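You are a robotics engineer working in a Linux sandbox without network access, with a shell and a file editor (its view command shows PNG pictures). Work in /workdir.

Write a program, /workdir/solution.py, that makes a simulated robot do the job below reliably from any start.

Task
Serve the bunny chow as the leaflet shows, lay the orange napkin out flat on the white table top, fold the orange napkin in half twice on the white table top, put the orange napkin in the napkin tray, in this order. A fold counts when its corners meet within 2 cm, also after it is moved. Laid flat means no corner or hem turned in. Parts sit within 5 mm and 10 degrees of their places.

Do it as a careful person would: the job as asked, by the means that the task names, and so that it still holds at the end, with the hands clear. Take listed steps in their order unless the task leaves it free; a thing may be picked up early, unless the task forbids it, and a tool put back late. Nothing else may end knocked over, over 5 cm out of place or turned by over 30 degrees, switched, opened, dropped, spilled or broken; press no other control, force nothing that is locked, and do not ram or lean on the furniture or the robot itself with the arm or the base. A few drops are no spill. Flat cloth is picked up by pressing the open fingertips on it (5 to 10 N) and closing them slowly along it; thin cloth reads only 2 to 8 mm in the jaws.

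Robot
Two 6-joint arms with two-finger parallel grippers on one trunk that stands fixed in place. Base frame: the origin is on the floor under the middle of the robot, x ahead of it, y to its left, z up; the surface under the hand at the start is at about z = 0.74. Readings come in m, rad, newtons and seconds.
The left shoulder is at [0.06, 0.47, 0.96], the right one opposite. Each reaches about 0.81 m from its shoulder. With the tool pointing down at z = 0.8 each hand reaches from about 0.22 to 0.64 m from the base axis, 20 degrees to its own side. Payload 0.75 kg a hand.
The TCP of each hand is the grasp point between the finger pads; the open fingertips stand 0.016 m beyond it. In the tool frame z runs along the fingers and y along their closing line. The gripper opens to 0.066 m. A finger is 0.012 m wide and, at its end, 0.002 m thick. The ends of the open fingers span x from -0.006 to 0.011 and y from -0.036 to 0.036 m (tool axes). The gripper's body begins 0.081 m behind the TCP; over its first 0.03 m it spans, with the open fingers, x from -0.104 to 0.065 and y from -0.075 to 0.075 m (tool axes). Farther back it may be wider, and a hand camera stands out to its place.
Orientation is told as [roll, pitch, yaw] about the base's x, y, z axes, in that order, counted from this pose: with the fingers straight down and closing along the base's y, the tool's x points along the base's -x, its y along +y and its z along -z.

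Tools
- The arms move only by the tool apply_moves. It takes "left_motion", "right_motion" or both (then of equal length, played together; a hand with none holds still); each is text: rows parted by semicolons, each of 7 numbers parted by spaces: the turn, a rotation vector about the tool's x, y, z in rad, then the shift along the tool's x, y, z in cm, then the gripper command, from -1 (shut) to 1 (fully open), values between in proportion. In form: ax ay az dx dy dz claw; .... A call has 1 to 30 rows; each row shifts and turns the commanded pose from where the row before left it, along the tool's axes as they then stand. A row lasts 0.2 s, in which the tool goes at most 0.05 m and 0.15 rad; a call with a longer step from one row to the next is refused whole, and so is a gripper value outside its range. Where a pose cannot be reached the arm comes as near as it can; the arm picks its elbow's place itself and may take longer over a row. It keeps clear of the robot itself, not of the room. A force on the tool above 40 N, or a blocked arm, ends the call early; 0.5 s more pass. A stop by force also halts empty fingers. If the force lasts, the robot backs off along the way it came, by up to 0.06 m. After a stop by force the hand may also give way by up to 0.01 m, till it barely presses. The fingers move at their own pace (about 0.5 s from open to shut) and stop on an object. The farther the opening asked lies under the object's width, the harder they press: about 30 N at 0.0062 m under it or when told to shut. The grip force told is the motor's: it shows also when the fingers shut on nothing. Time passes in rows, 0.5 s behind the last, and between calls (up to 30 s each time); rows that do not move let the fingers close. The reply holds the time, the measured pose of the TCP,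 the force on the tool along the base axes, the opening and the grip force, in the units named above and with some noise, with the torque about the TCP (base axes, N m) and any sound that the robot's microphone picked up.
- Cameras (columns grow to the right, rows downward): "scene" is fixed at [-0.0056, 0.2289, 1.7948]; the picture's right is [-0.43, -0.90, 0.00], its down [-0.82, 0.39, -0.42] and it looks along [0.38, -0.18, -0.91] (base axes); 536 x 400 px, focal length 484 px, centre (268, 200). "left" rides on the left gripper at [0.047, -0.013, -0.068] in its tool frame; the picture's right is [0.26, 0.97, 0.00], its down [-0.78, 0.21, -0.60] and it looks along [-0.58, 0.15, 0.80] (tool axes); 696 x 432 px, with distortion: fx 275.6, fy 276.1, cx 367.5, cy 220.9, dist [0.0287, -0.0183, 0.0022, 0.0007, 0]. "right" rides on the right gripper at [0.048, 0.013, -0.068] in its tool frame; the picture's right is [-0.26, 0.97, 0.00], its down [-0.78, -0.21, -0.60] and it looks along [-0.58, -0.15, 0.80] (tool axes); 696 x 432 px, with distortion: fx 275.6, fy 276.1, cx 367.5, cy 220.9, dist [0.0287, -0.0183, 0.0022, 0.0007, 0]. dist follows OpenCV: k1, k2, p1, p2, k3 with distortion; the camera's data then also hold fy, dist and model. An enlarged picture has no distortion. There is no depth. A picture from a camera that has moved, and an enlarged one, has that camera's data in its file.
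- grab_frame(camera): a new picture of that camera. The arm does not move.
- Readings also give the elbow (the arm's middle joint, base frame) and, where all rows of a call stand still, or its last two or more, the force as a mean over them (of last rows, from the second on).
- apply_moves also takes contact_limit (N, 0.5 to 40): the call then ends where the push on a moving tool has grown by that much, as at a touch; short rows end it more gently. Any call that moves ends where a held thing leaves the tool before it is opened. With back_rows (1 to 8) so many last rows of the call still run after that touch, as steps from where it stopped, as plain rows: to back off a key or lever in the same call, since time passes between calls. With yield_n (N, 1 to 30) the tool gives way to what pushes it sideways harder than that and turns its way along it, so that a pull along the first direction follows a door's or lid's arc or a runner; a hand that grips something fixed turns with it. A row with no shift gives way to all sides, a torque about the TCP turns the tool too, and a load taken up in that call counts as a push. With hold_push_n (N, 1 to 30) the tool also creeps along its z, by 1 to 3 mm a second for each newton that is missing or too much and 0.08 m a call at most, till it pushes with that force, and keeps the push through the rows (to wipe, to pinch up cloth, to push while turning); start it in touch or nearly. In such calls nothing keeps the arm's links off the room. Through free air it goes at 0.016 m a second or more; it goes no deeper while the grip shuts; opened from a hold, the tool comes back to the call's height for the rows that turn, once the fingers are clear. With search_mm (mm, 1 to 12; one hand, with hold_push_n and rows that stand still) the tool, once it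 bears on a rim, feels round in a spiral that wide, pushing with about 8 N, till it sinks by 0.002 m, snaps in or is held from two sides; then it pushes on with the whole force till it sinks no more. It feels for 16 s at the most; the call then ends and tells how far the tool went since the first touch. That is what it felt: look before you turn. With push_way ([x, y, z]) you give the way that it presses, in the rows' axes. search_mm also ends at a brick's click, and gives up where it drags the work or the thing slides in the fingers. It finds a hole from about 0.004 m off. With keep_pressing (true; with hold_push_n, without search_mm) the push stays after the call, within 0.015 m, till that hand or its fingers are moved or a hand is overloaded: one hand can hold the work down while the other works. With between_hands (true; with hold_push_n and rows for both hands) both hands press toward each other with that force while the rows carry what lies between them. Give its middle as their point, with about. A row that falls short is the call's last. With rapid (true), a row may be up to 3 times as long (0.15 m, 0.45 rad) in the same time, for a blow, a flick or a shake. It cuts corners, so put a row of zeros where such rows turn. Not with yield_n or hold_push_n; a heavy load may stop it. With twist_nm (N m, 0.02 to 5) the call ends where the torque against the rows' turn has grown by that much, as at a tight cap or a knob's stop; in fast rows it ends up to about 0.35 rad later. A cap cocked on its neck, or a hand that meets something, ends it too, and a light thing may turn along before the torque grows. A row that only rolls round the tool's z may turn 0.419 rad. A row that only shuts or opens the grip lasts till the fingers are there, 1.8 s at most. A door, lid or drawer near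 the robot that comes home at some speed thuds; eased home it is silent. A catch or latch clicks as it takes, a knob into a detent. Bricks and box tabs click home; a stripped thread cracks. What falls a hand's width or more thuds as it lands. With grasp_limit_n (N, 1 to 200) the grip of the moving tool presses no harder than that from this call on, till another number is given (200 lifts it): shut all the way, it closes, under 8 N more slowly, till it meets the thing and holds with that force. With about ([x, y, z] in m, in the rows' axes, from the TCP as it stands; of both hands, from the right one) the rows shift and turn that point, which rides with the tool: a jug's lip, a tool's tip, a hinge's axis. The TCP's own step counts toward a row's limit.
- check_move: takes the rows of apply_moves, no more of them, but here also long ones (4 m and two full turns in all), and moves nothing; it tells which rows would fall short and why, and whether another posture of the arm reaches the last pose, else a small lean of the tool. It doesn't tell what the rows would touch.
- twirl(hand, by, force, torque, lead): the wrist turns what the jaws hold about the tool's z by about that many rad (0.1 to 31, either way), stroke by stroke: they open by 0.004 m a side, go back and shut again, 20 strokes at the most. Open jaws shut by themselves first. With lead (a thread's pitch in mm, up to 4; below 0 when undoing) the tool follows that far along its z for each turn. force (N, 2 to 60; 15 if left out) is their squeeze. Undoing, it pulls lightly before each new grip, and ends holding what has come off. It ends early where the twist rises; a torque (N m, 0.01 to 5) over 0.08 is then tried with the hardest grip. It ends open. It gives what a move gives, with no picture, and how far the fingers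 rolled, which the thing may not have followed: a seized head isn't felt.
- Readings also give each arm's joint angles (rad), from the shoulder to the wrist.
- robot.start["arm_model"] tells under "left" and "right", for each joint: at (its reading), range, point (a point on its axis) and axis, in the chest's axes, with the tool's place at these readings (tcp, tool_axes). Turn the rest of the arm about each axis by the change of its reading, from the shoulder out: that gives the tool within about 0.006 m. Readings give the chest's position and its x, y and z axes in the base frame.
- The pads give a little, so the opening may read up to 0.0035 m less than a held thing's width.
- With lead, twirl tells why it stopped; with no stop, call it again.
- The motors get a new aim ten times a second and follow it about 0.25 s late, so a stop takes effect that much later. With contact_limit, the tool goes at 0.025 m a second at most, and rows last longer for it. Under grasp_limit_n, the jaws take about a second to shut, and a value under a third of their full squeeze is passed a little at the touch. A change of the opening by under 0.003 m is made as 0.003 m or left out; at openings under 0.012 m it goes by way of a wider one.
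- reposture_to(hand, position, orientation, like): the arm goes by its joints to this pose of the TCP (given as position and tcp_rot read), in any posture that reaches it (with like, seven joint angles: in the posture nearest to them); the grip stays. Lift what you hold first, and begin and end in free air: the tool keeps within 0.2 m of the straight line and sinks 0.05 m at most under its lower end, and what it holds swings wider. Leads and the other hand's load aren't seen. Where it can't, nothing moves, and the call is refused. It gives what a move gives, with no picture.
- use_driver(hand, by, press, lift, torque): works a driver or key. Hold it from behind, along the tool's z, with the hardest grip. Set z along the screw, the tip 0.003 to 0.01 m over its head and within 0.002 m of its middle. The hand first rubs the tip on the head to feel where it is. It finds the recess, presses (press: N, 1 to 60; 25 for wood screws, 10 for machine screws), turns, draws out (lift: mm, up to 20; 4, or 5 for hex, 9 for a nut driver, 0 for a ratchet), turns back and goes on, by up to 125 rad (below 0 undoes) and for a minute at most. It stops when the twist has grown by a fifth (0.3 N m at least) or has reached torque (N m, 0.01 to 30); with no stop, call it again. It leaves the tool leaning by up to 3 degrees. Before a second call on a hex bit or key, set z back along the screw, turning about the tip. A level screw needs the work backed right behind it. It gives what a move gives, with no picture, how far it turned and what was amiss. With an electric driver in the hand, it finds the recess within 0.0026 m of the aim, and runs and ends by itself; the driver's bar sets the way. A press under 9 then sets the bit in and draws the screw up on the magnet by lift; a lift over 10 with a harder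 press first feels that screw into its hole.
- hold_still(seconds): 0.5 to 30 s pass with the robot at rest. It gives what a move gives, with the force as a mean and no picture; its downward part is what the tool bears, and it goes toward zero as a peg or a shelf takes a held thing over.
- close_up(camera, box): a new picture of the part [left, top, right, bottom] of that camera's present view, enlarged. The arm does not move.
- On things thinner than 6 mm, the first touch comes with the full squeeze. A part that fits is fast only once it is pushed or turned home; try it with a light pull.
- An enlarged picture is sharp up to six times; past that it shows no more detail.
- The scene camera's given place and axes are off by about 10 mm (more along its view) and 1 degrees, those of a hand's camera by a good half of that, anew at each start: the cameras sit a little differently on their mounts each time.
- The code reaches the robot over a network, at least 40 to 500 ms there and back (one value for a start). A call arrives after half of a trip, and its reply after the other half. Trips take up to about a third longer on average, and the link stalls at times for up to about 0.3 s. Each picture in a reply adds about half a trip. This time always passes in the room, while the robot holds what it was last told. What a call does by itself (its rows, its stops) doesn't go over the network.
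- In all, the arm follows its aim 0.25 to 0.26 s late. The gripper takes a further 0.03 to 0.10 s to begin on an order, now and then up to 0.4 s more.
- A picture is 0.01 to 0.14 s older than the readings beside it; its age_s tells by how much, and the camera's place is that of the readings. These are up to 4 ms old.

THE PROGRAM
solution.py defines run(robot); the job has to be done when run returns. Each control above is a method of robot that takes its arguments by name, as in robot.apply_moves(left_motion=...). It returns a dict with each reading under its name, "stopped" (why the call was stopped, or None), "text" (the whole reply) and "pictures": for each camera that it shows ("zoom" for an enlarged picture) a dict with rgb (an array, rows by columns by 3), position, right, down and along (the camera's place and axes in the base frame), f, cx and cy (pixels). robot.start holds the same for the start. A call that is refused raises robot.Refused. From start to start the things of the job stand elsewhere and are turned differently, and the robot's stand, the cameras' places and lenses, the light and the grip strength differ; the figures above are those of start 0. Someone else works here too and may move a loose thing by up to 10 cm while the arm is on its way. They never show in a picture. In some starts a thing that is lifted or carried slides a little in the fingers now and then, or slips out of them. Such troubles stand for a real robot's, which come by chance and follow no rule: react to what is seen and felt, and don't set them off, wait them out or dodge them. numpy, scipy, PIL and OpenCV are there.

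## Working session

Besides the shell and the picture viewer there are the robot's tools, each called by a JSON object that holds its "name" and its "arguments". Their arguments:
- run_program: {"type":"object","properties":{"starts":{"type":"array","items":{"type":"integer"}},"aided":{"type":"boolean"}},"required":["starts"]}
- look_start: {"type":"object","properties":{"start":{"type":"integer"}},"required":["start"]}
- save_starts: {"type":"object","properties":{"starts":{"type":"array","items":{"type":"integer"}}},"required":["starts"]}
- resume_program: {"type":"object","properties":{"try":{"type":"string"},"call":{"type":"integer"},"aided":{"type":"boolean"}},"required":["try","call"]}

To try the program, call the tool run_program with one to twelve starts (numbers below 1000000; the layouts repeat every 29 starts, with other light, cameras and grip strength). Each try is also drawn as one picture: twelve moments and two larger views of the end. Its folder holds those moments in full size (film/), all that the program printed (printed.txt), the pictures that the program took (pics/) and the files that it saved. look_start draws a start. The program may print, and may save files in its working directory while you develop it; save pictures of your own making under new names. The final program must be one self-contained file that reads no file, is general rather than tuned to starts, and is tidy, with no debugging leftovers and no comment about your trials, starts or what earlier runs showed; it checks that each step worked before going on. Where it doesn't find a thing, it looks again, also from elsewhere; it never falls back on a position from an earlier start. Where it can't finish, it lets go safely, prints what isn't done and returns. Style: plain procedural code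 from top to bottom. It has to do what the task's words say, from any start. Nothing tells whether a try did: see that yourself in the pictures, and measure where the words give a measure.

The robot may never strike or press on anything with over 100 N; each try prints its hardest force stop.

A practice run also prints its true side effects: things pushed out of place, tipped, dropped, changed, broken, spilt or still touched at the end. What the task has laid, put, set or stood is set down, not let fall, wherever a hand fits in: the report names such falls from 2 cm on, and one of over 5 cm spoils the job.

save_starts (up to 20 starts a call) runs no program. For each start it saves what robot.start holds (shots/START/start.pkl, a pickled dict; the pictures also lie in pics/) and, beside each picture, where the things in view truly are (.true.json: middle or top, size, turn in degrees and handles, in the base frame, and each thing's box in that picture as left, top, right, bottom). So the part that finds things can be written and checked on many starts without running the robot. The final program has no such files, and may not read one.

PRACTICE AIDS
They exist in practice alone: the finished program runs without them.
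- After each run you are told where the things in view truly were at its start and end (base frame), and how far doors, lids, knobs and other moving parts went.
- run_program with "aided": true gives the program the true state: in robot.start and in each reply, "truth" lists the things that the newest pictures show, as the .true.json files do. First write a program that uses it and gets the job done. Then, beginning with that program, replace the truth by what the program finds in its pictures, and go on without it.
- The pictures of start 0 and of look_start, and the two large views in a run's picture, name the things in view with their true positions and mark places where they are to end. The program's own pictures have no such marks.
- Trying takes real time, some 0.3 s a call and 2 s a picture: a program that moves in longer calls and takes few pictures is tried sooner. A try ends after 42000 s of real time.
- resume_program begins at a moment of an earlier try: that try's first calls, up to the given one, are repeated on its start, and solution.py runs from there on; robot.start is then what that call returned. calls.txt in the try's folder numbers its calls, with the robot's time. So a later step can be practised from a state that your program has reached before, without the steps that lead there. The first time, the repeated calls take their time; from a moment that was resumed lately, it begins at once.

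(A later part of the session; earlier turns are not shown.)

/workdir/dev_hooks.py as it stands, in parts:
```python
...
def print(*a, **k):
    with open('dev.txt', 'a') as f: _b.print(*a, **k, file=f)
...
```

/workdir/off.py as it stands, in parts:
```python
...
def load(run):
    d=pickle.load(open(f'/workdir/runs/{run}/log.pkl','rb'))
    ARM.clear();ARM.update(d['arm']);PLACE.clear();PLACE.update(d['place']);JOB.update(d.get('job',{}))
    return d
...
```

```bash
cd /workdir && cat ex.py e70.py | cut -c1-260; cat build.sh; cat dev_hooks.py | cut -c1-200 | head -70
```

```text
def resume(robot, base, tag):
    restore(robot, base + '_' + _os.getcwd().split('_')[-1], tag); _DEV['n'] = 0
def nap(tag=''):
    n = truth('orange napkin'); C = np.array(n['own_corners'])
    print(tag, ' '.join('%d,%d,%d' % (c[0] * 1e3, c[1] * 1e3, round(c[2] * 1e3 - 740)) for c in C), 'open', n['lies_open'], 'top', round(n['top_z'] * 1e3 - 740), 'd01,12,23,30,02,13', [int(round(1000*np.linalg.norm(C[a] - C[b]))) for a,b in ((0,1),(1,2),(2,3),
def top(name='top'):
    vs=see_napkin();nap(name);Q=spread_corners(vs);topmap(name,vs,cloth_box()[:2],marks=Q[:,:2]);print('   Q',Q[:,3].round(2),(length(Q[:,:2]-np.roll(Q[:,:2],1,0))*1e3).round(),'area %.3f'%(cv2.contourArea((JOB['cloth']*1e3).astype(np.float32))/298**2));return
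def RUN(): return int(_os.getcwd().split('/')[-1][:3])
def rel(tag=''):
    n=truth('orange napkin');C=np.array(n['own_corners']);D=length(C[:,None]-C[None])
    u=unit(C[:,:2].mean(0)-np.array(n['centre'][:2]));a=heading(u)+np.pi/4;R=(C-C[3]);R[:,:2]=np.c_[R[:,:2]@way(a),R[:,:2]@way(a+np.pi/2)]
    print(tag,'max %d'%round(D.max()*1e3),'rel',' '.join('%d,%d,%d'%tuple(np.round(r*1e3)) for r in R[:3]),'c3',(C[3]*1e3-[0,0,740]).round(),'open',n['lies_open'],'top',round(n['top_z']*1e3-740))
def meet(tag,fw=None):
    """each lifted corner less the corner that it is to meet: ahead, to the left, up"""
    n=truth('orange napkin');C=np.array(n['own_corners'])
    if fw is not None:
        o=np.argsort(C[:,:2]@fw);lf=np.array([-fw[1],fw[0]]);P=[(i,[j for j in o[2:] if (i-j)%2][0] if length(C[o[0]]-C[o[1]])<.1 else min(o[2:],key=lambda j:abs((C[j]-C[i])[:2]@lf))) for i in sorted(o[:2],key=lambda i:-C[i,1] if length(C[o[0]]-C[o[1]])>.1 els
        _DEV['meet']=(fw,lf,P);nap(tag);return
    fw,lf,P=_DEV['meet']
    print(tag,' '.join('%d>%d: %d,%d,%d'%(i,j,round((C[i]-C[j])[:2]@fw*1e3),round((C[i]-C[j])[:2]@lf*1e3),round((C[i]-C[j])[2]*1e3)) for i,j in P),'open',n['lies_open'],'top',round(n['top_z']*1e3-740))
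def stack(tag, d=None):
    """corners less the lowest one: along d, to the left, up"""
    n=truth('orange napkin');C=np.array(n['own_corners'])
    if d is not None:
        a=C[:,:2]@d;o=np.argsort(-a);lf=np.array([-d[1],d[0]])
        if min(length(C[i]-C[j]) for i in range(4) for j in range(i))>.15:
            o=sorted(o[:2],key=lambda i:-C[i,:2]@lf);P=[(min((j for j in range(4) if j not in o),key=lambda j:abs((C[j]-C[i])[:2]@lf)),i) for i in o]
        else:
            tb=max(o[:2],key=lambda i:i in _DEV['tops']);lb=o[0]+o[1]-tb;ta=[i for i in _DEV['tops'] if i!=tb][0];la=6-tb-lb-ta;P=[(lb,tb),(la,tb),(ta,tb)]
        if len(P)==2: _DEV['tops']=[p[0] for p in P]
        _DEV['stack']=(d,lf,P)
    d,lf,P=_DEV['stack'];D=length(C[:,None]-C[None])
    print(tag,' '.join('%d>%d: %d,%d,%d'%(i,j,round((C[i]-C[j])[:2]@d*1e3),round((C[i]-C[j])[:2]@lf*1e3),round((C[i]-C[j])[2]*1e3)) for i,j in P),'| z',round(C[P[0][1],2]*1e3-740),'top',round(n['top_z']*1e3-740),'max %d'%round(D.max()*1e3) if len(P)==3 else ''
def side(tag,target,yaw,hand='left',r=0.05,dist=.075):
    travel(hand,unwound(hand,np.r_[target[:2]-dist*way(yaw),.80,0,-.65,yaw]),OPENING)
    v=look(hand);u=project(v,np.array([target]))[0];s=r*276/length(v['eye']-target)
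    p=JOB['robot'].close_up(camera=hand,box=[int(max(0,u[0]-s*1.6)),int(max(0,u[1]-s)),int(min(696,u[0]+s*1.6)),int(min(432,u[1]+s))])['pictures']['zoom']
    _DEV['n']+=1;cv2.imwrite('x%02d_%s.png'%(_DEV['n'],tag),p['rgb'][...,::-1])
def lax():
    _lil=globals()['lies_in_layers']
    def lies(layers):
        global spread_corners
        sc=spread_corners;got=[]
        def keep(v): got.append(sc(v));return got[-1]
        spread_corners=keep
        try: r=_lil(layers)
        finally: spread_corners=sc
        if r is None: print('   CHECK',layers,'BAD')
        return got[-1] if got else None
    globals()['lies_in_layers']=lies
def zoom(tag,hand='right',r=.035):
    v=look(hand);t=where(hand)[:3]+[0,0,.006];u=project(v,np.array([t]))[0];s=r*276/length(v['eye']-t)
    p=JOB['robot'].close_up(camera=hand,box=[int(max(0,u[0]-s*1.3)),int(max(0,u[1]-s)),int(min(696,u[0]+s*1.3)),int(min(432,u[1]+s))])['pictures']['zoom']
    _DEV['n']+=1;cv2.imwrite('x%02d_%s.png'%(_DEV['n'],tag),p['rgb'][...,::-1])
def ends(tag):
    n=truth('orange napkin');C=np.array(n['own_corners']);d,lf,P=_DEV['stack'];o=[P[0][1],P[0][0],P[2][0],P[1][0]] if len(P)==3 else [P[0][1],P[0][0],P[1][1],P[1][0]]
    if tag=='start': _DEV['C0']=C;return
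    D=(C-_DEV['C0'])*1e3
    print('  ',tag,' '.join('%d: %d,%d'%(i,round(-D[i,:2]@d),round(-D[i,:2]@lf)) for i in o),'top',round(n['top_z']*1e3-740))
_ck=checkpoint
def checkpoint(tag):
    n=_DEV.setdefault('cks',{});n[tag]=n.get(tag,0)+1;_ck(tag if n[tag]==1 else '%s%d'%(tag,n[tag]))
def ends(tag):
    n=truth('orange napkin');C=np.array(n['own_corners']);d,lf,Q=_DEV['stack']
    if len(Q)<3: return
    o=[Q[0][1],Q[0][0],Q[2][0],Q[1][0]]
    if tag=='start': _DEV['C0']=C;return
    D=(C-_DEV['C0'])*1e3;a=-D[o,:2]@d;b=-D[o,:2]@lf
    print('  ',tag,'U %.0f L %.0f shift %.0f/%.0f y %.0f,%.0f'%(a[0]-a[2],a[1]-a[3],(a[0]+a[2])/2,(a[1]+a[3])/2,b[0],b[2]),'top',round(n['top_z']*1e3-740))
def START(): return int(_os.getcwd().split('start')[-1])
def judge(reaches,yaw):
    C=np.array(truth('orange napkin')['own_corners']);d,lf,Q=_DEV['stack']
    if len(Q)==3:
        o=[Q[0][1],Q[2][0],Q[0][0],Q[1][0]];r=own_frame(np.r_[where('right')[:2],yaw],C[o])*1e3;r[::2,0]*=-1
        ok=abs(r[0,0]-r[1,0])<16 and abs(r[2,0]-r[3,0])<22 and np.abs(r[:2,0]-r[2:,0]).max()<17
    else:
        o=[Q[1][1],Q[1][0],Q[0][1],Q[0][0]];r=np.vstack([own_frame(np.r_[where(h)[:2],yaw],C[o[2*i:2*i+2]]) for i,h in enumerate(HANDS)])*1e3;r[::2,0]*=-1
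        ok=abs(r[0,0]-r[1,0])<20 and abs(r[2,0]-r[3,0])<20
    print('LIFTED',len(Q)-1,'seen',(reaches*1e3).round().astype(int).tolist(),'true',r[:,0].round().astype(int),r[:,1].round().astype(int),'h',[round((where(h)[2]-TABLE)*1e3) for h in HANDS],[gap(h) for h in HANDS],ok)
    _DEV['att']=_DEV.get('att',0)+(len(Q)==3)
    return holds(HANDS) and (ok or _DEV['att']>=3)
_run=run
def run(robot):
    try: _run(robot)
    finally:
        print('END',JOB['done'],JOB['reply']['time'])
        for n in JOB['done'][:6]: seat_truth(n)
        dump()
def report(layers,views,excess,unfilled,hump):
    JOB['tag']=None;n=truth('orange napkin');C=np.array(n['own_corners']);D=length(C[:,None]-C[None])
    bad=D.max() if layers==4 else np.sort(D,1)[:,1].max()
    print('CHECK',layers,'true %d top %d'%(round(bad*1e3),round(n['top_z']*1e3-740)),'excess',(excess*1e3).round(),'unfilled %.3f hump %.0f'%(unfilled,hump*1e3))
    if layers==4: rel('F2')
    topmap('L%d'%layers,views[1:],cloth_box()[:2])
_dump=dump
def dump():
    _LOG[:]=[e for e in _LOG if e['tag'] in ('L2','L4','relief2','relief4','lifted')][-30:];_JL.clear();JOB['robot'].start=None;_dump()

#!/bin/bash
# build.sh [experiment files]: concatenates the sources into solution.py; with none, the final program
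cd /workdir
if [ -n "$1" ]; then cat src/p*.py dev_hooks.py "$@" > solution.py; else cat src/p*.py | grep -v '#D$' > solution.py; fi
cat src/p*.py | grep -v '#D$' > lib.py; python3 -m py_compile solution.py lib.py


# ---- development hooks
import pickle as _pk, time as _time, copy as _copy, os as _os
np.set_printoptions(precision=4, suppress=True, linewidth=170)
_LOG = []
_DEV = dict(calls=0, n=0, truth={})
_mv = make_view
def make_view(hand, picture):
    v = _mv(hand, picture)
    _LOG.append(dict(hand=hand, picture=picture, reply={k: x for k, x in JOB['reply'].items() if k != 'pictures'}, arm=_copy.deepcopy(ARM), place=_copy.deepcopy(PLACE), level=dict(LEVEL), tag=JOB.get(
    v['n'] = len(_LOG) - 1
    return v
class _Proxy:
    def __init__(s, r):
        s.r = r; s.start = r.start; s.Refused = r.Refused; s.note(r.start)
    def note(s, reply):
        for t in reply.get('truth', []): _DEV['truth'][t['name']] = t
    def __getattr__(s, k):
        f = getattr(s.r, k)
        def g(**a):
            r = f(**a); _DEV['calls'] += 1; s.note(r)
            if k == 'apply_moves' and (r['stopped'] or any(' hand' in q for q in r)): print('   [%d] stop:' % _DEV['calls'], (r['stopped'] or '')[11:70], [(q[:5], r[q][7:80]) for q in r if ' hand out'
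            return r
        return g
_begin = begin
def begin(robot):
    _begin(_Proxy(robot))
def truth(name):
    for k, t in _DEV['truth'].items():
        if name in k and 'centre' in t: return t
def checkpoint(tag):
    print('checkpoint', tag, 'call', _DEV['calls'], 'time', JOB['reply']['time'])
    _pk.dump(dict(arm=ARM, place=PLACE, level=LEVEL, dev=_DEV, job={k: v for k, v in JOB.items() if k != 'robot'}), open('ck_%s.pkl' % tag, 'wb'))
def restore(robot, run, tag):
    d = _pk.load(open('/workdir/runs/%s/ck_%s.pkl' % (run, tag), 'rb'))
    ARM.update(d['arm']); [a.setdefault('trail', TRAIL.copy()) for a in ARM.values()]; PLACE.update(d['place']); LEVEL.update(d.get('level', {})); JOB.update(d['job']); _DEV.update(d['dev']); JOB['rob
def dump():
    _pk.dump(dict(log=_LOG, jl=_JL, arm=ARM, place=PLACE, start=JOB['robot'].start, job={k: v for k, v in JOB.items() if k not in ('robot', 'reply')}), open('log.pkl', 'wb'))
def st(tag='', hands=HANDS):
    r = JOB['reply']
    print(tag, 't', r['time'], *['%s %s F%s gap %.4f g%.0f' % (h[0], where(h).round(4), r[h + '_wrist_force'], gap(h), r[h + '_grasp_force']) for h in hands])
def snap(name, cam='scene', at=None, rad=0.3):
    r = JOB['robot']
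    if cam == 'scene' and at is not None:
        if 'scene' not in _DEV: _DEV['scene'] = {k: v for k, v in r.grab_frame(camera='scene')['pictures']['scene'].items() if k != 'rgb'}
        p = _DEV['scene']; l = (np.asarray(at) - p['position']) @ camera_axes(p); u, v = l[:2] / l[2] * p['f'] + [p['cx'], p['cy']]; s = rad * p['f'] / l[2]
        p = r.close_up(camera='scene', box=[int(max(0, u - s * 1.34)), int(max(0, v - s)), int(min(536, u + s * 1.34)), int(min(400, v + s))])['pictures']['zoom']
    elif cam == 'scene': p = r.grab_frame(camera=cam)['pictures'][cam]
    else: p = r.grab_frame(camera=cam)['pictures'][cam]; make_view(cam, p)
    _DEV['n'] += 1
    cv2.imwrite('x%02d_%s.png' % (_DEV['n'], name), p['rgb'][..., ::-1])
def nap(tag=''):
    n = truth('orange napkin'); C = np.array(n['own_corners'])
    print(tag, 'nap', n['own_corners'], n['lies_open'], n['top_z'], np.round([np.linalg.norm(C[a] - C[(a + 1) % 4]) for a in range(4)], 3), {k: v for k, v in n.items() if k not in ('own_corners', 'lie
def topmap(name, views, c, rad=.22, marks=()):
    pts = at_height(grid(np.asarray(c[:2]) - rad, np.asarray(c[:2]) + rad, rad / 320), TABLE)
    im = np.dstack([from_above(views, [np.where(v['free'], v['rgb'][..., k] / v['white'][k] * 200, np.nan).astype(np.float32) for v in views], pts) for k in (2, 1, 0)])
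    im = np.ascontiguousarray(np.clip(np.nan_to_num(im), 0, 255).astype(np.uint8)[::-1, ::-1])
    px = lambda p: (int((c[1] + rad - p[1]) * 320 / rad), int((c[0] + rad - p[0]) * 320 / rad))
    for x in np.arange(0, .9, .1):
        for y in np.arange(-.7, .8, .1): cv2.drawMarker(im, px((x, y)), (255, 0, 0), 0, 7)
    cv2.putText(im, '%.2f %.2f' % tuple(c[:2]), (500, 630), 0, .6, (255, 0, 0), 2)
    t = truth('orange napkin')
    for i, p in enumerate(t['own_corners'] if t else []): cv2.circle(im, px(p), 3, (0, 255, 0), -1); cv2.putText(im, str(i), px(p), 0, .6, (0, 160, 0), 2)
    for p in marks: cv2.circle(im, px(p), 5, (255, 0, 255), 1)
    _DEV['n'] += 1; cv2.imwrite('x%02d_%s.png' % (_DEV['n'], name), im)
_NM={'loaf':'curry','plug':'plug','spoon':'spoon','chutney':'chutney','carrot':'carrot','raita':'raita'}
def seat_truth(n):
    b,t=truth('board'),truth(_NM[n]);B=np.r_[b['centre'][:2],np.radians(b['yaw'])]
```

```bash
cd /workdir && cat src/p7_napkin.py | grep -v '#D$'; grep -n "edge" src/p3_survey.py src/p4_room.py src/p6_board.py| head -20
```

```text
# ---------------------------------------------------------------- seeing the napkin

def cloth_map(views, middle, radius, step):
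    """A grid of points on the table, and how much each looks like the napkin; NaN where it is not seen."""
    points = at_height(grid(middle - radius, middle + radius, step), TABLE + 0.002)
    like = from_above(views, [likeness(view, "cloth") for view in views], points)
    for name in ("board", "tray"):
        like[distance_to(name, points)[0] < 0.004] = 0.0
    return points[..., :2], like


def find_corners(views, middle, radius, step=0.002):
    """Square corners of the cloth that lie flat on the table, as rows of [x, y, the way inward, score]."""
    half = int(0.04 / step)
    points, like = cloth_map(views, middle, radius + half * step, step)
    like, points = np.nan_to_num(like, nan=0.5), points[half:-half, half:-half]
    offsets, angles, scores = grid((-half * step,) * 2, ((half + 0.5) * step,) * 2, step), np.arange(0, 2 * np.pi, 0.08), []
    for angle in angles:
        u, v = offsets @ way(angle - np.pi / 4), offsets @ way(angle + np.pi / 4)
        zones = [(like, (np.minimum(u, v) > 0.001) & (np.maximum(u, v) < 0.009))]
        for across, along in ((u, v), (v, u)):
            zones += [(image, (np.abs(across - side) < 0.002) & (np.abs(along - 0.018) < 0.018)) for image, side in ((like, 0.003), (1 - like, -0.003))]
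        scores.append(np.prod([cv2.matchTemplate(image, (zone / zone.sum()).astype(np.float32), cv2.TM_CCORR) for image, zone in zones], 0))
    best, inward = np.max(scores, 0), angles[np.argmax(scores, 0)]
    peaks = (best == ndimage.maximum_filter(best, half)) & (best > 0.3)
    return np.c_[points[peaks], inward[peaks], best[peaks]][np.argsort(-best[peaks])]


def see_napkin():
    """Look down on the napkin until all of its outline has been seen.  Gives the pictures, or None."""
    for shift in (None, 0.03, -0.04):
        if shift or JOB["cloth"] is None:
            for hand in HANDS:
                travel(hand, overview_poses(hand, (shift or 0.0) * SIDE[hand])[0])
            JOB["cloth"] = find_cloth(overview(HANDS, shift or 0.0), (0.15, -0.4), (0.8, 0.7))
        if JOB["cloth"] is None:
            continue
        middle = (JOB["cloth"].min(0) + JOB["cloth"].max(0)) / 2
        views, targets = [], [middle + [0.06, -0.03], middle + [-0.06, 0.0]]
        while targets and len(views) < 5:
            views.append(look_at("left", targets.pop(), 0.35))
            JOB["cloth"] = find_cloth(views, middle - 0.3, middle + 0.3, 0.002)
            if JOB["cloth"] is not None and not targets:
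                around = JOB["cloth"] + 0.012 * unit(JOB["cloth"] - JOB["cloth"].mean(0))
                hidden = np.isnan(from_above(views, [likeness(view, "table") for view in views], at_height(around[None], TABLE))[0])
                targets = [around[hidden][hidden.sum() // 2]] if hidden.sum() > 2 else []
        if JOB["cloth"] is not None:
            return views
    return None


DIAGONAL = 0.416


def cloth_box():
    """The middle and the turn of the smallest rectangle around the napkin."""
    middle, _, degrees = cv2.minAreaRect((JOB["cloth"] * 1000).astype(np.float32))
    return np.r_[np.array(middle) / 1000, wrap(np.radians(degrees), np.pi / 2)]


def cloth_share():
    """The share of its full area that the napkin covers."""
    return cv2.contourArea((JOB["cloth"] * 1000).astype(np.float32)) / (1000 * NAPKIN) ** 2


def spread_corners(views):
    """The corners of the spread napkin: far left, near left, near right, far right.
    For one that is turned in, the middle of the fold stands in with a score of 0."""
    box = cloth_box()
    found, corners = find_corners(views, box[:2], 0.24), []
    for outward in box[2] + np.pi / 4 + np.arange(4) * np.pi / 2:
        out, aside = own_frame(np.r_[box[:2], outward], JOB["cloth"]).T
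        tip = JOB["cloth"][out.argmax()]
        near = found[(length(found[:, :2] - tip) < 0.016) & (np.abs(wrap(found[:, 2] - outward - np.pi)) < 0.5)]
        corners.append(near[0] if len(near) else np.r_[JOB["cloth"][(out - 0.25 * np.abs(aside)).argmax()], outward + np.pi, 0.0])
    return np.array(corners)


def side_lengths(corners):
    return np.sort(length(corners[:, :2] - np.roll(corners[:, :2], 1, 0)))


def blunt_corners():
    """Where the napkin's outline juts out, as rows like those of find_corners: a corner may be turned in there."""
    hull = cv2.approxPolyDP(cv2.convexHull((JOB["cloth"] * 1000).astype(np.float32)), 11, True)[:, 0] / 1000
    inward = unit(np.roll(hull, 1, 0) - hull) + unit(np.roll(hull, -1, 0) - hull)
    return np.c_[hull, heading(inward), 0.1 * length(inward)][length(inward) > 0.7]


def heap_corners(views):
    """The true corners that show on the crumpled napkin, and the blunt ones between them."""
    found = find_corners(views, JOB["cloth"].mean(0), 0.24)[:8]
    return np.vstack([found, *(corner for corner in blunt_corners() if (length(found[:, :2] - corner[:2]) > 0.03).all())])


def choose_corners(views, lifts, facing):
    """The corners to lift the napkin by, for each hand, and whether they end its far (1) or near (-1) hem; the hem that was
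    held last is shunned.  The more lifts were in vain, the more is left to chance, and now and then one hand shakes the napkin out."""
    spread = cloth_share() > 0.6
    found = spread_corners(views) if spread else heap_corners(views)
    farness = -0.6 * facing * min(lifts, 3) + 0.2 if spread else 5 / (1 + lifts ** 2)
    merit = found[:, 3] + farness * found[:, 0] + JOB["dice"].normal(0, 0.05 * min(lifts, 5), len(found))
    pairs = [(merit[i] + merit[j] + 6 * min(length(a - b), 0.24) + a[1] - b[1], i, j) for i, a in enumerate(found[:, :2])
             for j, b in enumerate(found[:, :2]) if 0.13 < length(a - b) < NAPKIN + 0.02 and a[1] - b[1] > 0.3 * length(a - b)]
    if not pairs or (lifts + 1) % (6 if spread else 4) == 0:
        corner = found[merit.argmax()]
        return {"left" if corner[1] > JOB["spot"][1] - 0.05 else "right": corner}, 1
    left, right = found[list(max(pairs)[1:])]
    aside = own_frame(np.r_[left[:2], heading(right[:2] - left[:2])], JOB["cloth"].mean(0))[1]
    return {"left": left, "right": right}, 1 if aside < 0 else -1


# ---------------------------------------------------------------- handling the napkin

MOST_LIFTS = 16
PINCH = 0.036
INSET = np.array([0.03, 0.005])
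LEAN = -0.45
# The way of a hand that lets the napkin hang and draws it down: how far ahead of the napkin's place it is, and its height.
HANGING = np.array([(-0.11, 0.31), (-0.163, 0.29), (-0.078, 0.188), (0.022, 0.104), (0.128, 0.05), (0.122, 0.02)])


def cloth_pose(hand, point, height, yaw, opening=0.0, lean=0.0):
    """The pose nearest to this lean that reaches this point with this yaw, and its cost.  For a pinch, the fingertips are level."""
    angles = combinations(np.arange(-0.9, 0.91, 0.075) if opening < PINCH / 2 else [0.0], np.arange(-0.9, 0.91, 0.075), [yaw])
    poses = unwound(hand, np.c_[np.tile(at_height(point, TABLE + height), (len(angles), 1)), angles])
    cost = awkwardness(hand, poses, np.full(len(poses), opening), ["heap"]) + (angles[:, :2] - [0, lean]) ** 2 @ [4 + 800 * opening, 4]
    return poses[cost.argmin()], cost.min()


def holds(hands):
    return all(gap(hand) > 0.001 for hand in hands)


def close_along(openings):
    """Close the fingers slowly to these openings while the hands creep, which keeps them closing evenly against the cloth."""
    rows = int(max(gap(hand) - opening for hand, opening in openings.items()) / 0.006) + 1
    return play({hand: [np.r_[raised(ARM[hand]["goal"], 0.0001 * step), gap(hand) + (opening - gap(hand)) * step / rows]
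                        for step in range(1, rows + 1)] for hand, opening in openings.items()})


def gather(poses, openings, rests):
    """Press the open fingertips on the cloth and close them along it to the openings that are to remain: a ridge rises between them."""
    for hand in poses:
        ARM[hand]["opening"] = openings[hand]
    glide({hand: raised(pose, 0.04) for hand, pose in poses.items()}, pace=0.015, grasp_limit_n=200)
    lower(poses, [0.022, 0.01, 0.003])
    for _ in range(3):
        press(poses, 7.0, 0.012)
        if close_along(rests) or all(gap(hand) < rest + 0.004 for hand, rest in rests.items()):
            break


def shut(hands):
    """Shut the fingers on the ridge between them.  True if all hands hold it."""
    if max(map(gap, hands)) > 0.017:
        close_along(dict.fromkeys(hands, 0.013))
    for _ in range(3):
        play({hand: [np.r_[raised(ARM[hand]["goal"], 0.0001), 0.0]] for hand in hands})
        if all(JOB["reply"][hand + "_grasp_force"] > 15 or gap(hand) < 0.004 for hand in hands):
            break
    return holds(hands)


def lift_off(hands, height=0.07):
    glide({hand: raised(where(hand), height) for hand in hands}, pace=0.015)
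    for hand in hands:
        renew_aim(hand)


def smooth_down(poses, shift=(0.0, 0.0)):
    """Set the pinched cloth down, and stroke the pinch flat with the fingers, which open as the hands go on by this shift."""
    lower(poses, [0.014, 0.003])
    press(poses, 4.0, 0.012)
    steps = np.linspace(0.3, 1, 8)[:, None]
    play({hand: np.r_[ARM[hand]["goal"], 0.0] + steps * np.r_[shift, 0, 0, 0, 0, PINCH + 0.01] for hand in poses})
    lift_off(poses)


def hover(poses):
    """Bring the open hands over these poses; a hand that has none goes out of the way."""
    for hand in HANDS:
        if hand not in poses:
            park(hand)
    for hand in sorted(poses, key=lambda hand: abs(ARM[hand]["goal"][1])):
        travel(hand, raised(backed(poses[hand], 0.06), 0.02), OPENING, skip=["heap"])


def closer_corner(hand, corner):
    """A corner as this hand's own camera shows it; the corner as given if only cloth is seen there, else None."""
    view = look(hand)
    found = find_corners([view], corner[:2], 0.02)
    if len(found) and found[0, 3] > 0.45 and abs(wrap(found[0, 2] - corner[2])) < 0.5:
        return found[0]
    like = np.nan_to_num(cloth_map([view], corner[:2] + 0.03 * way(corner[2]), 0.01, 0.002)[1], nan=1.0).mean()
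    return corner if like > 0.5 else None


def corner_pose(hand, corner, facing):
    """The pose and cost of a pinch at this corner whose ridge runs about along the hem to the other hand."""
    hem, side = corner[2] + np.array([1, -1]) * facing * SIDE[hand] * np.pi / 4
    plans = []
    for twist in np.arange(-0.6, 0.61, 0.15):
        inset = INSET + PINCH / 2 * np.abs([np.sin(twist), np.cos(twist)])
        pose, cost = cloth_pose(hand, corner[:2] + inset @ way(np.array([hem, side])), 0.0, hem + twist, PINCH, LEAN)
        plans.append((pose, cost + 4 * abs(twist)))
    return min(plans, key=lambda plan: plan[1])


def slide(route, opening=0.0):
    """Press the fingertips on the cloth at the first of these poses and slide it along the table through the others."""
    hover(route[0])
    glide({hand: raised(pose, 0.04) for hand, pose in route[0].items()}, pace=0.015, opening=opening)
    lower(route[0], [0.022, 0.012, 0.004])
    for poses in route[1:]:
        press(poses, 4.0, 0.012)
        glide({hand: raised(pose, 0.003) for hand, pose in poses.items()}, pace=0.01, fine=True)
    lift_off(route[0])


def stroke(start, shift):
    """Draw this point of the cloth along the table, with the hand that reaches it best."""
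    plans = []
    for hand in HANDS:
        yaw = bearing(hand, start + shift / 2)
        (first, first_cost), (last, last_cost) = (cloth_pose(hand, point, 0.0, yaw) for point in (start, start + shift))
        plans.append((first_cost + last_cost, hand, first, last))
    cost, hand, first, last = min(plans, key=lambda plan: plan[0])
    if cost < 100:
        slide([{hand: first}, {hand: last}])


def outward_stroke(hand, corner, inward, pull):
    """The first and last pose of a fingertip that draws this corner outward, from as near to it as the hand reaches."""
    plans = []
    for inset, twist in combinations([0.016, 0.04, 0.07, 0.1], [-0.8, 0.0, 0.8]):
        last, cost = cloth_pose(hand, corner + (inset - pull) * inward, 0.0, bearing(hand, corner) + twist)
        first = last + np.r_[pull * inward, 0, 0, 0, 0]
        plans.append((cost + strain(hand, first) + 150 * inset, first, last))
    return min(plans, key=lambda plan: plan[0])[1:]


def tighten(corners, diagonal, rather):
    """Draw the ridges out of the napkin: two fingertips pull the ends of its slacker diagonal apart; of two alike, rather this one."""
    slacks = diagonal - length(corners[:2, :2] - corners[2:, :2])
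    first = (slacks + 0.012 * (corners[:2, 3] * corners[2:, 3] == 0) + 0.008 * (np.arange(2) == rather)).argmax()
    ends, pull = corners[[first, first + 2]], np.clip(slacks[first] / 2 + 0.004, 0.008, 0.028)
    across = ends[1, :2] - ends[0, :2]
    strokes = {hand: outward_stroke(hand, end[:2], SIDE[hand] * unit(across), pull) for hand, end in zip(HANDS, ends)}
    slide([{hand: strokes[hand][step] for hand in HANDS} for step in (0, 1)])


def work_place(yaw):
    """Where the napkin is to lie for both hands to reach it, turned so."""
    return np.r_[JOB["spot"][0], min(JOB["spot"][1], 0.0) if yaw else JOB["spot"][1], yaw]


def is_astray(yaw):
    """True if the napkin lies too far from its place, or too much askew."""
    off = cloth_box() - work_place(yaw)
    return length(off[:2]) > 0.05 or abs(wrap(off[2], np.pi / 2)) > 0.25


def shift_napkin(yaw, new_yaw):
    """Slide the napkin to its place and turn it from about one yaw to another, with a fingertip of each hand."""
    places = np.linspace(cloth_box() + [0.0, 0.0, yaw], work_place(new_yaw), 7 if new_yaw != yaw else 4)
    slide([{hand: cloth_pose(hand, laid([0.0, SIDE[hand] * 0.12], place), 0.0, place[2] + np.pi / 2)[0] for hand in HANDS} for place in places])
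    JOB["cloth"] = places[-1, :2] + circle(0.1)


def poses_over_spot(hands, ahead, aside, height, opening=0.0):
    """These hands, leaning outward, so far ahead of the middle of the napkin's place and each so far to its own side."""
    return {hand: cloth_pose(hand, JOB["spot"] + [ahead, SIDE[hand] * aside], height, -SIDE[hand] * np.pi / 2, opening, LEAN)[0] for hand in hands}


def hands_span():
    return length(where("left")[:2] - where("right")[:2])


def hang_taut(ahead, height):
    """Lift the napkin and part the hands until the hem between them holds them back.  Gives the span at which it is just taut."""
    start = min(0.2, hands_span())
    glide(poses_over_spot(HANDS, ahead, start / 2, height), pace=0.02)
    for span in np.arange(start + 0.008, 0.33, 0.008):
        if not holds(HANDS):
            break
        creep(poses_over_spot(HANDS, ahead, span / 2, height))
        if span - hands_span() > 0.0035:
            break
    return hands_span() - 0.004


def hang_and_lay(hands, facing):
    """Let the napkin hang free from the corners in hand and draw it down onto its place:
    by two corners along a side, by one along the diagonal."""
    span = hang_taut(HANGING[0][0] * facing, HANGING[0][1]) if len(hands) == 2 else None
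    hands = [hand for hand in hands if holds([hand])]
    for hand in HANDS:
        if hand not in hands:
            park(hand)
    if not hands:
        JOB["cloth"] = None
        return
    ahead, height = HANGING.T
    steps = np.c_[ahead * facing, np.full(len(ahead), span / 2), height] if len(hands) == 2 else np.c_[ahead, ahead, 1.3 * height]
    route = [poses_over_spot(hands, *step) for step in steps]
    glide({hand: [poses[hand] for poses in route[:-1]] for hand in hands}, pace=0.02)
    glide(route[-1], pace=0.01)
    smooth_down(poses_over_spot(hands, *steps[-1, :2], 0.0, PINCH / 3), (0.023 * np.sign(steps[-1, 0]), 0.0))
    JOB["cloth"] = JOB["spot"] + circle(0.1)


def take_corners(corners, facing):
    """Pinch these corners, each with its hand, and lift them a little.  True if all are still held."""
    hover({hand: corner_pose(hand, corner, facing)[0] for hand, corner in corners.items()})
    seen = {hand: closer_corner(hand, corner) for hand, corner in corners.items()}
    if any(corner is None for corner in seen.values()):
        return False
    poses = {hand: corner_pose(hand, corner, facing)[0] for hand, corner in seen.items()}
    gather(poses, dict.fromkeys(poses, PINCH), dict.fromkeys(poses, 0.013))
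    if shut(poses):
        glide({hand: raised(where(hand), 0.09) for hand in poses}, pace=0.015)
        if holds(poses):
            return True
    smooth_down(poses)
    return False


def lay_flat():
    """Spread the napkin on its place.  Gives the pictures in which it is seen to lie flat there, or None."""
    pulls, lifts, facing = 0, 0, 1
    while lifts < MOST_LIFTS:
        views = see_napkin()
        if views is None:
            return None
        corners, share = spread_corners(views), cloth_share()
        slack = max(DIAGONAL - length(corners[:2, :2] - corners[2:, :2]).min(), 0.293 - side_lengths(corners)[0])
        if share > 0.75 and pulls < 5 and is_astray(0.0):
            pulls += 1
            shift_napkin(0.0, 0.0)
        elif corners[:, 3].min() > 0 and share > 0.935 - 0.007 * pulls and slack < 0.01 + 0.002 * pulls:
            return views
        elif share > 0.75 + 0.04 * min(pulls, 3) and pulls < 5:
            pulls += 1
            tighten(corners, DIAGONAL, pulls % 2)
        else:
            (corners, facing), pulls, lifts = choose_corners(views, lifts, facing), 0, lifts + 1
            cost, hand = max((corner_pose(hand, corner, facing)[1], hand) for hand, corner in corners.items())
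            if cost > 3:
                start = corners[hand][:2] + 0.02 * way(corners[hand][2])
                stroke(start, np.clip(JOB["spot"] + [0.05 * facing, SIDE[hand] * 0.12] - start, -0.08, 0.08))
            elif take_corners(corners, facing):
                hang_and_lay(list(corners), facing)
    return None
src/p3_survey.py:9:def finger_edges():
src/p3_survey.py:31:    edges, shifts = finger_edges(), np.arange(-0.03, 0.0301, 0.002)
src/p3_survey.py:33:    pixels = project(view, edges[:, :3] + shifts)
src/p3_survey.py:34:    across = 4 * unit(project(view, edges[:, :3] + 0.001 * edges[:, 3:6] + shifts) - pixels)[..., ::-1] * [-1, 1]
src/p3_survey.py:37:    fit = fit_shape(view, lambda eye: edges, shifts[score.argmax(), 0], np.eye(3), [0.01] * 3 + [0.012] * 3,
src/p6_board.py:10:    farthest = PLACE["leaflet"][0] if "leaflet" in PLACE else JOB["edge"] + 0.41
src/p6_board.py:11:    x = min(max(JOB["edge"] + 0.185, 0.42), farthest - 0.185)
```

```bash
cd /workdir && python3 - <<'E'
import json,glob
for f in sorted(glob.glob('shots/*/pics/*scene.true.json'))[:29]:
    d=json.load(open(f)); L=d if isinstance(d,list) else d.get('things',d)
    for t in L:
        if 'table' in t['name']: print(f.split('/')[1],{k:v for k,v in t.items() if k!='box'})
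E
sed -n 1,75p src/p4_room.py | grep -v '#D$'
```

```text
1 {'name': 'white table top', 'top': [0.556, 0.04, 0.74], 'size': [1.3, 0.64], 'yaw': -90.0}
10 {'name': 'white table top', 'top': [0.556, 0.09, 0.74], 'size': [1.3, 0.64], 'yaw': -90.0}
11 {'name': 'white table top', 'top': [0.556, 0.04, 0.74], 'size': [1.3, 0.64], 'yaw': -90.0}
12 {'name': 'white table top', 'top': [0.556, -0.06, 0.74], 'size': [1.3, 0.64], 'yaw': -90.0}
13 {'name': 'white table top', 'top': [0.506, -0.01, 0.74], 'size': [1.3, 0.64], 'yaw': -90.0}
14 {'name': 'white table top', 'top': [0.556, 0.04, 0.74], 'size': [1.3, 0.64], 'yaw': -90.0}
15 {'name': 'white table top', 'top': [0.456, 0.09, 0.74], 'size': [1.3, 0.64], 'yaw': -90.0}
16 {'name': 'white table top', 'top': [0.506, 0.14, 0.74], 'size': [1.3, 0.64], 'yaw': -90.0}
17 {'name': 'white table top', 'top': [0.556, 0.09, 0.74], 'size': [1.3, 0.64], 'yaw': -90.0}
18 {'name': 'white table top', 'top': [0.506, 0.09, 0.74], 'size': [1.3, 0.64], 'yaw': -90.0}
19 {'name': 'white table top', 'top': [0.556, 0.04, 0.74], 'size': [1.3, 0.64], 'yaw': -90.0}
2 {'name': 'white table top', 'top': [0.506, 0.04, 0.74], 'size': [1.3, 0.64], 'yaw': -90.0}
20 {'name': 'white table top', 'top': [0.506, 0.04, 0.74], 'size': [1.3, 0.64], 'yaw': -90.0}
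21 {'name': 'white table top', 'top': [0.506, -0.01, 0.74], 'size': [1.3, 0.64], 'yaw': -90.0}
22 {'name': 'white table top', 'top': [0.506, -0.06, 0.74], 'size': [1.3, 0.64], 'yaw': -90.0}
23 {'name': 'white table top', 'top': [0.506, 0.04, 0.74], 'size': [1.3, 0.64], 'yaw': -90.0}
24 {'name': 'white table top', 'top': [0.506, -0.06, 0.74], 'size': [1.3, 0.64], 'yaw': -90.0}
25 {'name': 'white table top', 'top': [0.506, 0.04, 0.74], 'size': [1.3, 0.64], 'yaw': -90.0}
26 {'name': 'white table top', 'top': [0.506, 0.04, 0.74], 'size': [1.3, 0.64], 'yaw': -90.0}
27 {'name': 'white table top', 'top': [0.456, -0.01, 0.74], 'size': [1.3, 0.64], 'yaw': -90.0}
28 {'name': 'white table top', 'top': [0.456, -0.01, 0.74], 'size': [1.3, 0.64], 'yaw': -90.0}
3 {'name': 'white table top', 'top': [0.456, 0.04, 0.74], 'size': [1.3, 0.64], 'yaw': -90.0}
4 {'name': 'white table top', 'top': [0.506, -0.01, 0.74], 'size': [1.3, 0.64], 'yaw': -90.0}
5 {'name': 'white table top', 'top': [0.556, -0.06, 0.74], 'size': [1.3, 0.64], 'yaw': -90.0}
6 {'name': 'white table top', 'top': [0.606, 0.09, 0.74], 'size': [1.3, 0.64], 'yaw': -90.0}
7 {'name': 'white table top', 'top': [0.506, 0.14, 0.74], 'size': [1.3, 0.64], 'yaw': -90.0}
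8 {'name': 'white table top', 'top': [0.506, 0.04, 0.74], 'size': [1.3, 0.64], 'yaw': -90.0}
9 {'name': 'white table top', 'top': [0.456, -0.06, 0.74], 'size': [1.3, 0.64], 'yaw': -90.0}


# ---------------------------------------------------------------- keeping clear

# The hand's body as boxes of (x from, x to, half y, back from, back to), counted from the fingertips.
HAND_BOXES = ((-0.04, 0.028, 0.078, 0.088, 0.122), (0.028, 0.062, 0.024, 0.085, 0.11),
              (-0.12, -0.04, 0.027, 0.11, 0.155), (-0.043, 0.025, 0.04, 0.13, 0.21))
DECK_FRONT, DECK_TOP = 0.165, 0.89


def hand_points(opening):
    """Points on the hand's surface in the tool's axes, the fingers' ends left out."""
    points = [(x, sign * (opening / 2 + y), -back) for back in (0.008, 0.018, 0.03, 0.045, 0.06, 0.075)
              for x in (-0.005 - 0.4 * back, 0.0, 0.005 + 0.26 * back)
              for y in (0.09 * back, 0.002 + min(0.42 * back, 0.028)) for sign in (-1, 1)]
    for low, high, half, *backs in HAND_BOXES:
        points += [(x, y, -back) for x in np.linspace(low, high, 3) for y in np.linspace(-half, half, 2 + int(half / 0.015))
                   for back in backs]
    return np.array(points)


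def clearance(poses, points, skip=()):
    """For each pose, how near these points of the hand come to anything."""
    points = poses[..., None, :3] + points @ np.swapaxes(attitude(poses), -1, -2)
    gaps = [points[..., 2] - TABLE + 0.012, np.maximum(points[..., 0] - DECK_FRONT + 0.01, points[..., 2] - DECK_TOP)]
    gaps += [np.maximum(*distance_to(name, points)) for name in PLACE if name in SIZE and name not in skip]
    if "leaflet" in PLACE:
        aside = np.abs(own_frame(PLACE["leaflet"], points)[..., 1]) - LEAFLET_HALF
        gaps.append(np.max([0.9 * before_leaflet(points), aside, points[..., 2] - TABLE - LEAFLET_HEIGHT], 0) - 0.004)
    return np.min(gaps, 0).min(-1)


def unwound(hand, poses):
    """These poses, with each yaw on the turn that the wrist can take."""
    poses, outward = np.array(poses, float), bearing(hand, poses)
    poses[..., 5] = outward + wrap(poses[..., 5] - outward)
    return poses


def strain(hand, poses):
    """0 where the arm is at ease, rising to 1 near its limits and to 100 beyond them."""
    q = joints_for(hand, poses)
    room = np.minimum(q - JOINT_LOW, JOINT_HIGH - q).min(-1)
    return np.where(reachable(hand, poses), np.maximum(np.clip(1 - room / 0.2, 0, 1), np.clip(2 - q[..., 2] / 0.4, 0, 1)), 100.0)


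def backed(poses, by):
    """These poses, drawn back along the fingers."""
    poses = np.array(poses, float)
    poses[..., :3] -= by * attitude(poses)[..., 2]
    return poses


def combinations(*choices):
    return np.stack(np.meshgrid(*choices, indexing="ij"), -1).reshape(-1, len(choices))


def travel(hand, goal, opening=None, load=None, skip=(), pace=0.03):
    """Go to a pose over whatever lies between; load holds points of what the hand carries."""
    start = ARM[hand]["goal"]
    points = np.vstack([hand_points(OPENING if load is None else gap(hand)), [[0, 0, 0]] if load is None else load])
    best = (-1.0, None)
    for height, pull in combinations(max(start[2], goal[2]) + np.arange(0, 0.15, 0.015), [0.0, 0.1]):
        first, last = np.r_[start[:2], height, start[3:]], np.r_[goal[:2], height, goal[3:]]
        middle = (first + last) / 2
        middle[0] = max(middle[0] - pull, min(middle[0], 0.32))
        room = clearance(np.vstack([np.linspace(first, middle, 12)[1:], np.linspace(middle, last, 12)[:-1]]), points, skip).min()
        if room > best[0] + 0.003:
            best = (room, [first, middle, last, goal] if pull else [first, last, goal])
        if room > 0.028:
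            break
    return glide({hand: best[1]}, pace, opening)


def park(hand):
```

View /workdir/start0/pics/000_scene.png

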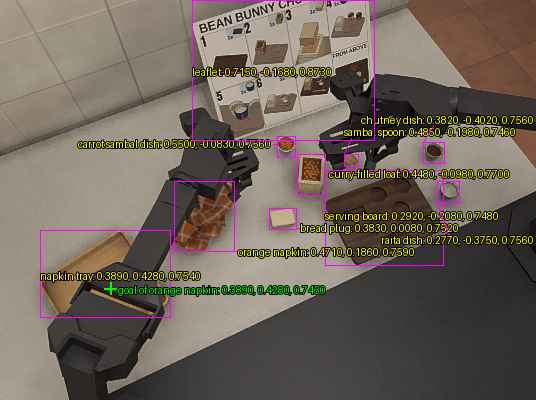

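```bash
cd /workdir && for r in $(seq 170 191); do d=$(ls -d runs/${r}_start* 2>/dev/null | head -3); [ -n "$d" ] && echo "$r: $(ls $d | grep '^x' | sed 's/^x[0-9]*_//; s/.png//' | sort | uniq -c | awk '{printf "%s(%s) ",$2,$1}')"; done; for e in 60 61 62 63 64 65 66 67 68 69 71 72 73 74 75; do echo "--e$e: $(grep -E '^def |^[A-Z_]+ ?=' e$e.py | cut -c1-70 | tr '\n' ' ')"; done; cat mg.py
```

```text
170: clamp(2) hang(1) 
171: clamp(2) hang(1) 
172: clamp(2) hang(1) ruck(1) 
173: clamp(2) hang(1) ruck(1) 
174: L2(3) L4(1) astride(1) beside(1) gripped(1) hang(5) lay(19) strip(24) tray(1) 
175: gath(1) shut(1) up(1) 
176: gath(1) shut(1) up(1) 
177: gath(1) up(1) 
178: L2(3) L4(2) astride(2) beside(2) gripped(2) hang(7) lay(43) strip(22) tray(2) 
179: L2(3) L4(3) astride(2) beside(2) gripped(2) hang(8) lay(14) lowP0(3) lowP1(2) lowP2(1) strip(3) tray(2) 
180: L4(1) hanga(1) hanghigh(1) hangslack(1) hangtaut(1) lowa(1) lowhigh(1) lowslack(1) lowtaut(1) 
181: 
182: L2(3) L4(3) astride(3) beside(3) gripped(3) hang(9) lay(26) strip(5) tray(3) 
183: ef(1) ef_shut(1) es(1) es_shut(1) esm(1) esm_shut(1) f(1) f_shut(1) s(1) s_shut(1) sm(1) sm_shut(1) strip(8) 
184: 
185: 
186: 
187: downl(1) downr(1) offl(1) offr(1) openl(1) openr(1) shutl(1) shutr(1) tautl(1) tautr(1) upl(1) upr(1) 
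188: after0l(1) after0r(1) after1l(1) after1r(1) after2l(1) after2r(1) beforel(1) beforer(1) 
189: offl(4) offr(4) 
190: L2(8) L4(6) astride(4) beside(4) gripped(3) lay(103) strip(11) tray(4) 
191: lay(20) strip(4) 
--e60: P=dict(up=.045,span=.044,rest=.015,ease=0.002,paths=()) def ends(tag): def pinch(h,grip,span): def trial(sides): PATHS=dict(C0=LAYING*[1,1,.5], def run(robot): 
--e61: def trial(sides): def run(robot): 
--e62: def trial(sides): 
--e63: def extra_views(layers): def lies_in_layers(layers): def checkpoint(tag): def ends(tag): def START(): return int(_os.getcwd().split('start')[-1]) def take_strip(sides): def judge(reaches,yaw): def run(robot): 
--e64: def zoom_at(tag,hand,t,r=.035): P=dict(span=.06,take=.028,ease=.004) def take_strip(sides): def attempt(corners,**p): def run(robot): 
--e65: P=dict(span=.049,up=.018,share=.5) def take_strip(sides): def run(robot): 
--e66: def extra_views(layers): def lies_in_layers(layers): def checkpoint(tag): def ends(tag): def START(): return int(_os.getcwd().split('start')[-1]) VARS=dict(A=dict(first=True,span=.046),B=dict(first=False,span=.046),C MINATT=2 def take_middles(views,sides,layers): def judge(reaches,yaw): def run(robot): 
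--e67: def extra_views(layers): def lies_in_layers(layers): def checkpoint(tag): def ends(tag): def START(): return int(_os.getcwd().split('start')[-1]) def judge(reaches,yaw): def run(robot): MOST_CYCLES=1;MOST_LIFTS=6 
--e68: PATHS=dict(P0=(0,LAYING[1]*[1,1,.52]),P1=(0,LAYING[2]),P2=(.02,np.c_[L def lay_down(routes,forward): 
--e69: def trial(name,hang,span,steps,forward,first,back=True,mode='creep'): A=[(0,.162),(.012,.14),(.03,.128),(.055,.119),(.08,.11),(.105,.097),(. B=[(0,.165),(.02,.158),(.05,.144),(.08,.131),(.105,.116),(.135,.082),( C=[(0,.162),(.012,.136),(.04,.124),(.07,.116),(.1,.108),(.125,.092),(. def lay_down(routes,forward): def run(robot): 
--e71: TOLERANCES=(5,);MOST_LIFTS=6 def lay_down(routes,forward): def aim_at_seat(name,*a): def wiggle(h): 
--e72: def gf(tag): print(' ',tag,*['%.1f/%.0f'%(gap(h)*1e3,JOB['reply'][h+'_ def to(hands,o,rows=1): play({h:[np.r_[raised(ARM[h]['goal'],.0001*(k+ def pinch(grips,sides,spans): def run(robot): 
--e73: def gf(tag): print(' ',tag,*['%.1f/%.0f'%(gap(h)*1e3,JOB['reply'][h+'_ def to(hands,o,rows=1): play({h:[np.r_[raised(ARM[h]['goal'],.0001*(k+ def pinch(grips,sides,spans): def lay_down(routes,forward): def snap(*a,**k): pass def run(robot): 
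--e74: def cz(tag,pic=False): def shut(h): def hang_taut(*a): def smooth_down(poses, shift=(0.0, 0.0)): def run(robot): 
--e75: TOLERANCES=(1,1,1,5) def aim_at_seat(name,*a): def wiggle(h): def serve(name): 
# mg.py RUN H glob [index] [crop]: one picture for each start
import sys,glob,cv2,numpy as np
H=int(sys.argv[2]);ims=[]
for r in sorted(glob.glob('runs/%s_start*'%sys.argv[1]),key=lambda r:int(r.split('start')[1])):
    fs=sorted(glob.glob(r+'/'+sys.argv[3]+'.png'))
    if len(sys.argv)>4 and sys.argv[4]!='all': fs=eval('fs[%s]'%sys.argv[4])
    for f in fs:
        i=cv2.imread(f)
        if len(sys.argv)>5: a,b,c,d=map(int,sys.argv[5].split(','));i=i[b:d,a:c]
        i=cv2.resize(i,(int(H*i.shape[1]/i.shape[0]),H),interpolation=cv2.INTER_AREA);cv2.putText(i,r.split('start')[1]+':'+f.split('/')[-1][1:-4],(2,14),0,.5,(0,160,0),2);ims.append(i)
L=[[]]
for i in ims:
    if sum(k.shape[1] for k in L[-1])+i.shape[1]>2000: L.append([])
    L[-1].append(i)
L=[np.hstack(l) for l in L];W=max(r.shape[1] for r in L)
cv2.imwrite('v/a.png',np.vstack([np.pad(r,((0,0),(0,W-r.shape[1]),(0,0))) for r in L]))
```

```bash
cd /workdir && python3 mg.py 179 250 'x*lowP1' ':1' && grep -H -E "low|P1" runs/179_start*/dev.txt | grep -E "P1" | cut -c6-150 | head -14; cat e69.py | cut -c1-250
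```

```text
179_start59/dev.txt:PATH P1 [600, 600]
179_start64/dev.txt:PATH P1 [601, 600]
179_start66/dev.txt:PATH P1 [600, 601]
179_start69/dev.txt:PATH P1 [600, 600]
179_start70/dev.txt:PATH P1 [601, 403]
179_start71/dev.txt:PATH P1 [600, 600]
179_start72/dev.txt:PATH P1 [600, 600]
179_start73/dev.txt:PATH P1 [600, 403]
179_start74/dev.txt:PATH P1 [600, 600]
179_start75/dev.txt:PATH P1 [601, 600]
179_start76/dev.txt:PATH P1 [601, 601]
_ld=lay_down
def trial(name,hang,span,steps,forward,first,back=True,mode='creep'):
    steps=np.array(steps);steps=np.c_[steps,np.interp(steps[:,0],[0,.19],[.14,.34])]
    R={h:np.vstack([first[h],route_of(ridge_pose(h,hang+[0,SIDE[h]*span/2],0.,2),forward,steps)]) for h in HANDS}
    print('PATH',name)
    glide({h:r[:2] for h,r in R.items()},pace=.015);stack('   hang %s'%[round((where(h)[2]-TABLE)*1e3) for h in R])
    for k in range(2,len(steps)+1):
        if mode=='creep': creep({h:r[k] for h,r in R.items()},pace=.012)
        else: glide({h:r[k] for h,r in R.items()},pace=.012)
        stack('   at %s %s'%((steps[k-1,:2]*1e3).round().astype(int),[(round((hang[0]-where(h)[0])*1e3),round((where(h)[2]-TABLE)*1e3)) for h in R]))
    if back: glide({h:[raised(r[-3],.03),raised(r[3],.03)] for h,r in R.items()},pace=.015)
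    return R
A=[(0,.162),(.012,.14),(.03,.128),(.055,.119),(.08,.11),(.105,.097),(.135,.066),(.165,.034),(.19,.012)]
B=[(0,.165),(.02,.158),(.05,.144),(.08,.131),(.105,.116),(.135,.082),(.165,.044),(.19,.012)]
C=[(0,.162),(.012,.136),(.04,.124),(.07,.116),(.1,.108),(.125,.092),(.15,.06),(.175,.028),(.19,.012)]
def lay_down(routes,forward):
    if len(routes)==1 or len(_DEV['stack'][2])<3: return _ld(routes,forward)
    hang,span=_DEV['hang'];first={h:r[0] for h,r in routes.items()}
    for name,steps,mode,back in (('A',A,'creep',1),('B',B,'glide',1),('C',C,'creep',1),('A',A,'creep',0)):
        R=trial(name,hang,span,steps,forward,first,back,mode);first={h:r[1] for h,r in R.items()}
    set_opening(HANDS,0.02,2);stack('   opened')
    glide({h:route_of(r[-1],forward,LEAVING) for h,r in R.items()},pace=.012);stack('   off')
    for h in HANDS: renew_aim(h)
    JOB["cloth"]=np.mean([r[-1,:2] for r in R.values()],0)-0.055*forward+circle(0.1)
def run(robot):
    resume(robot,'179','turned');_DEV['att']=9
    views=see_napkin();fold(views,2);dump()
```

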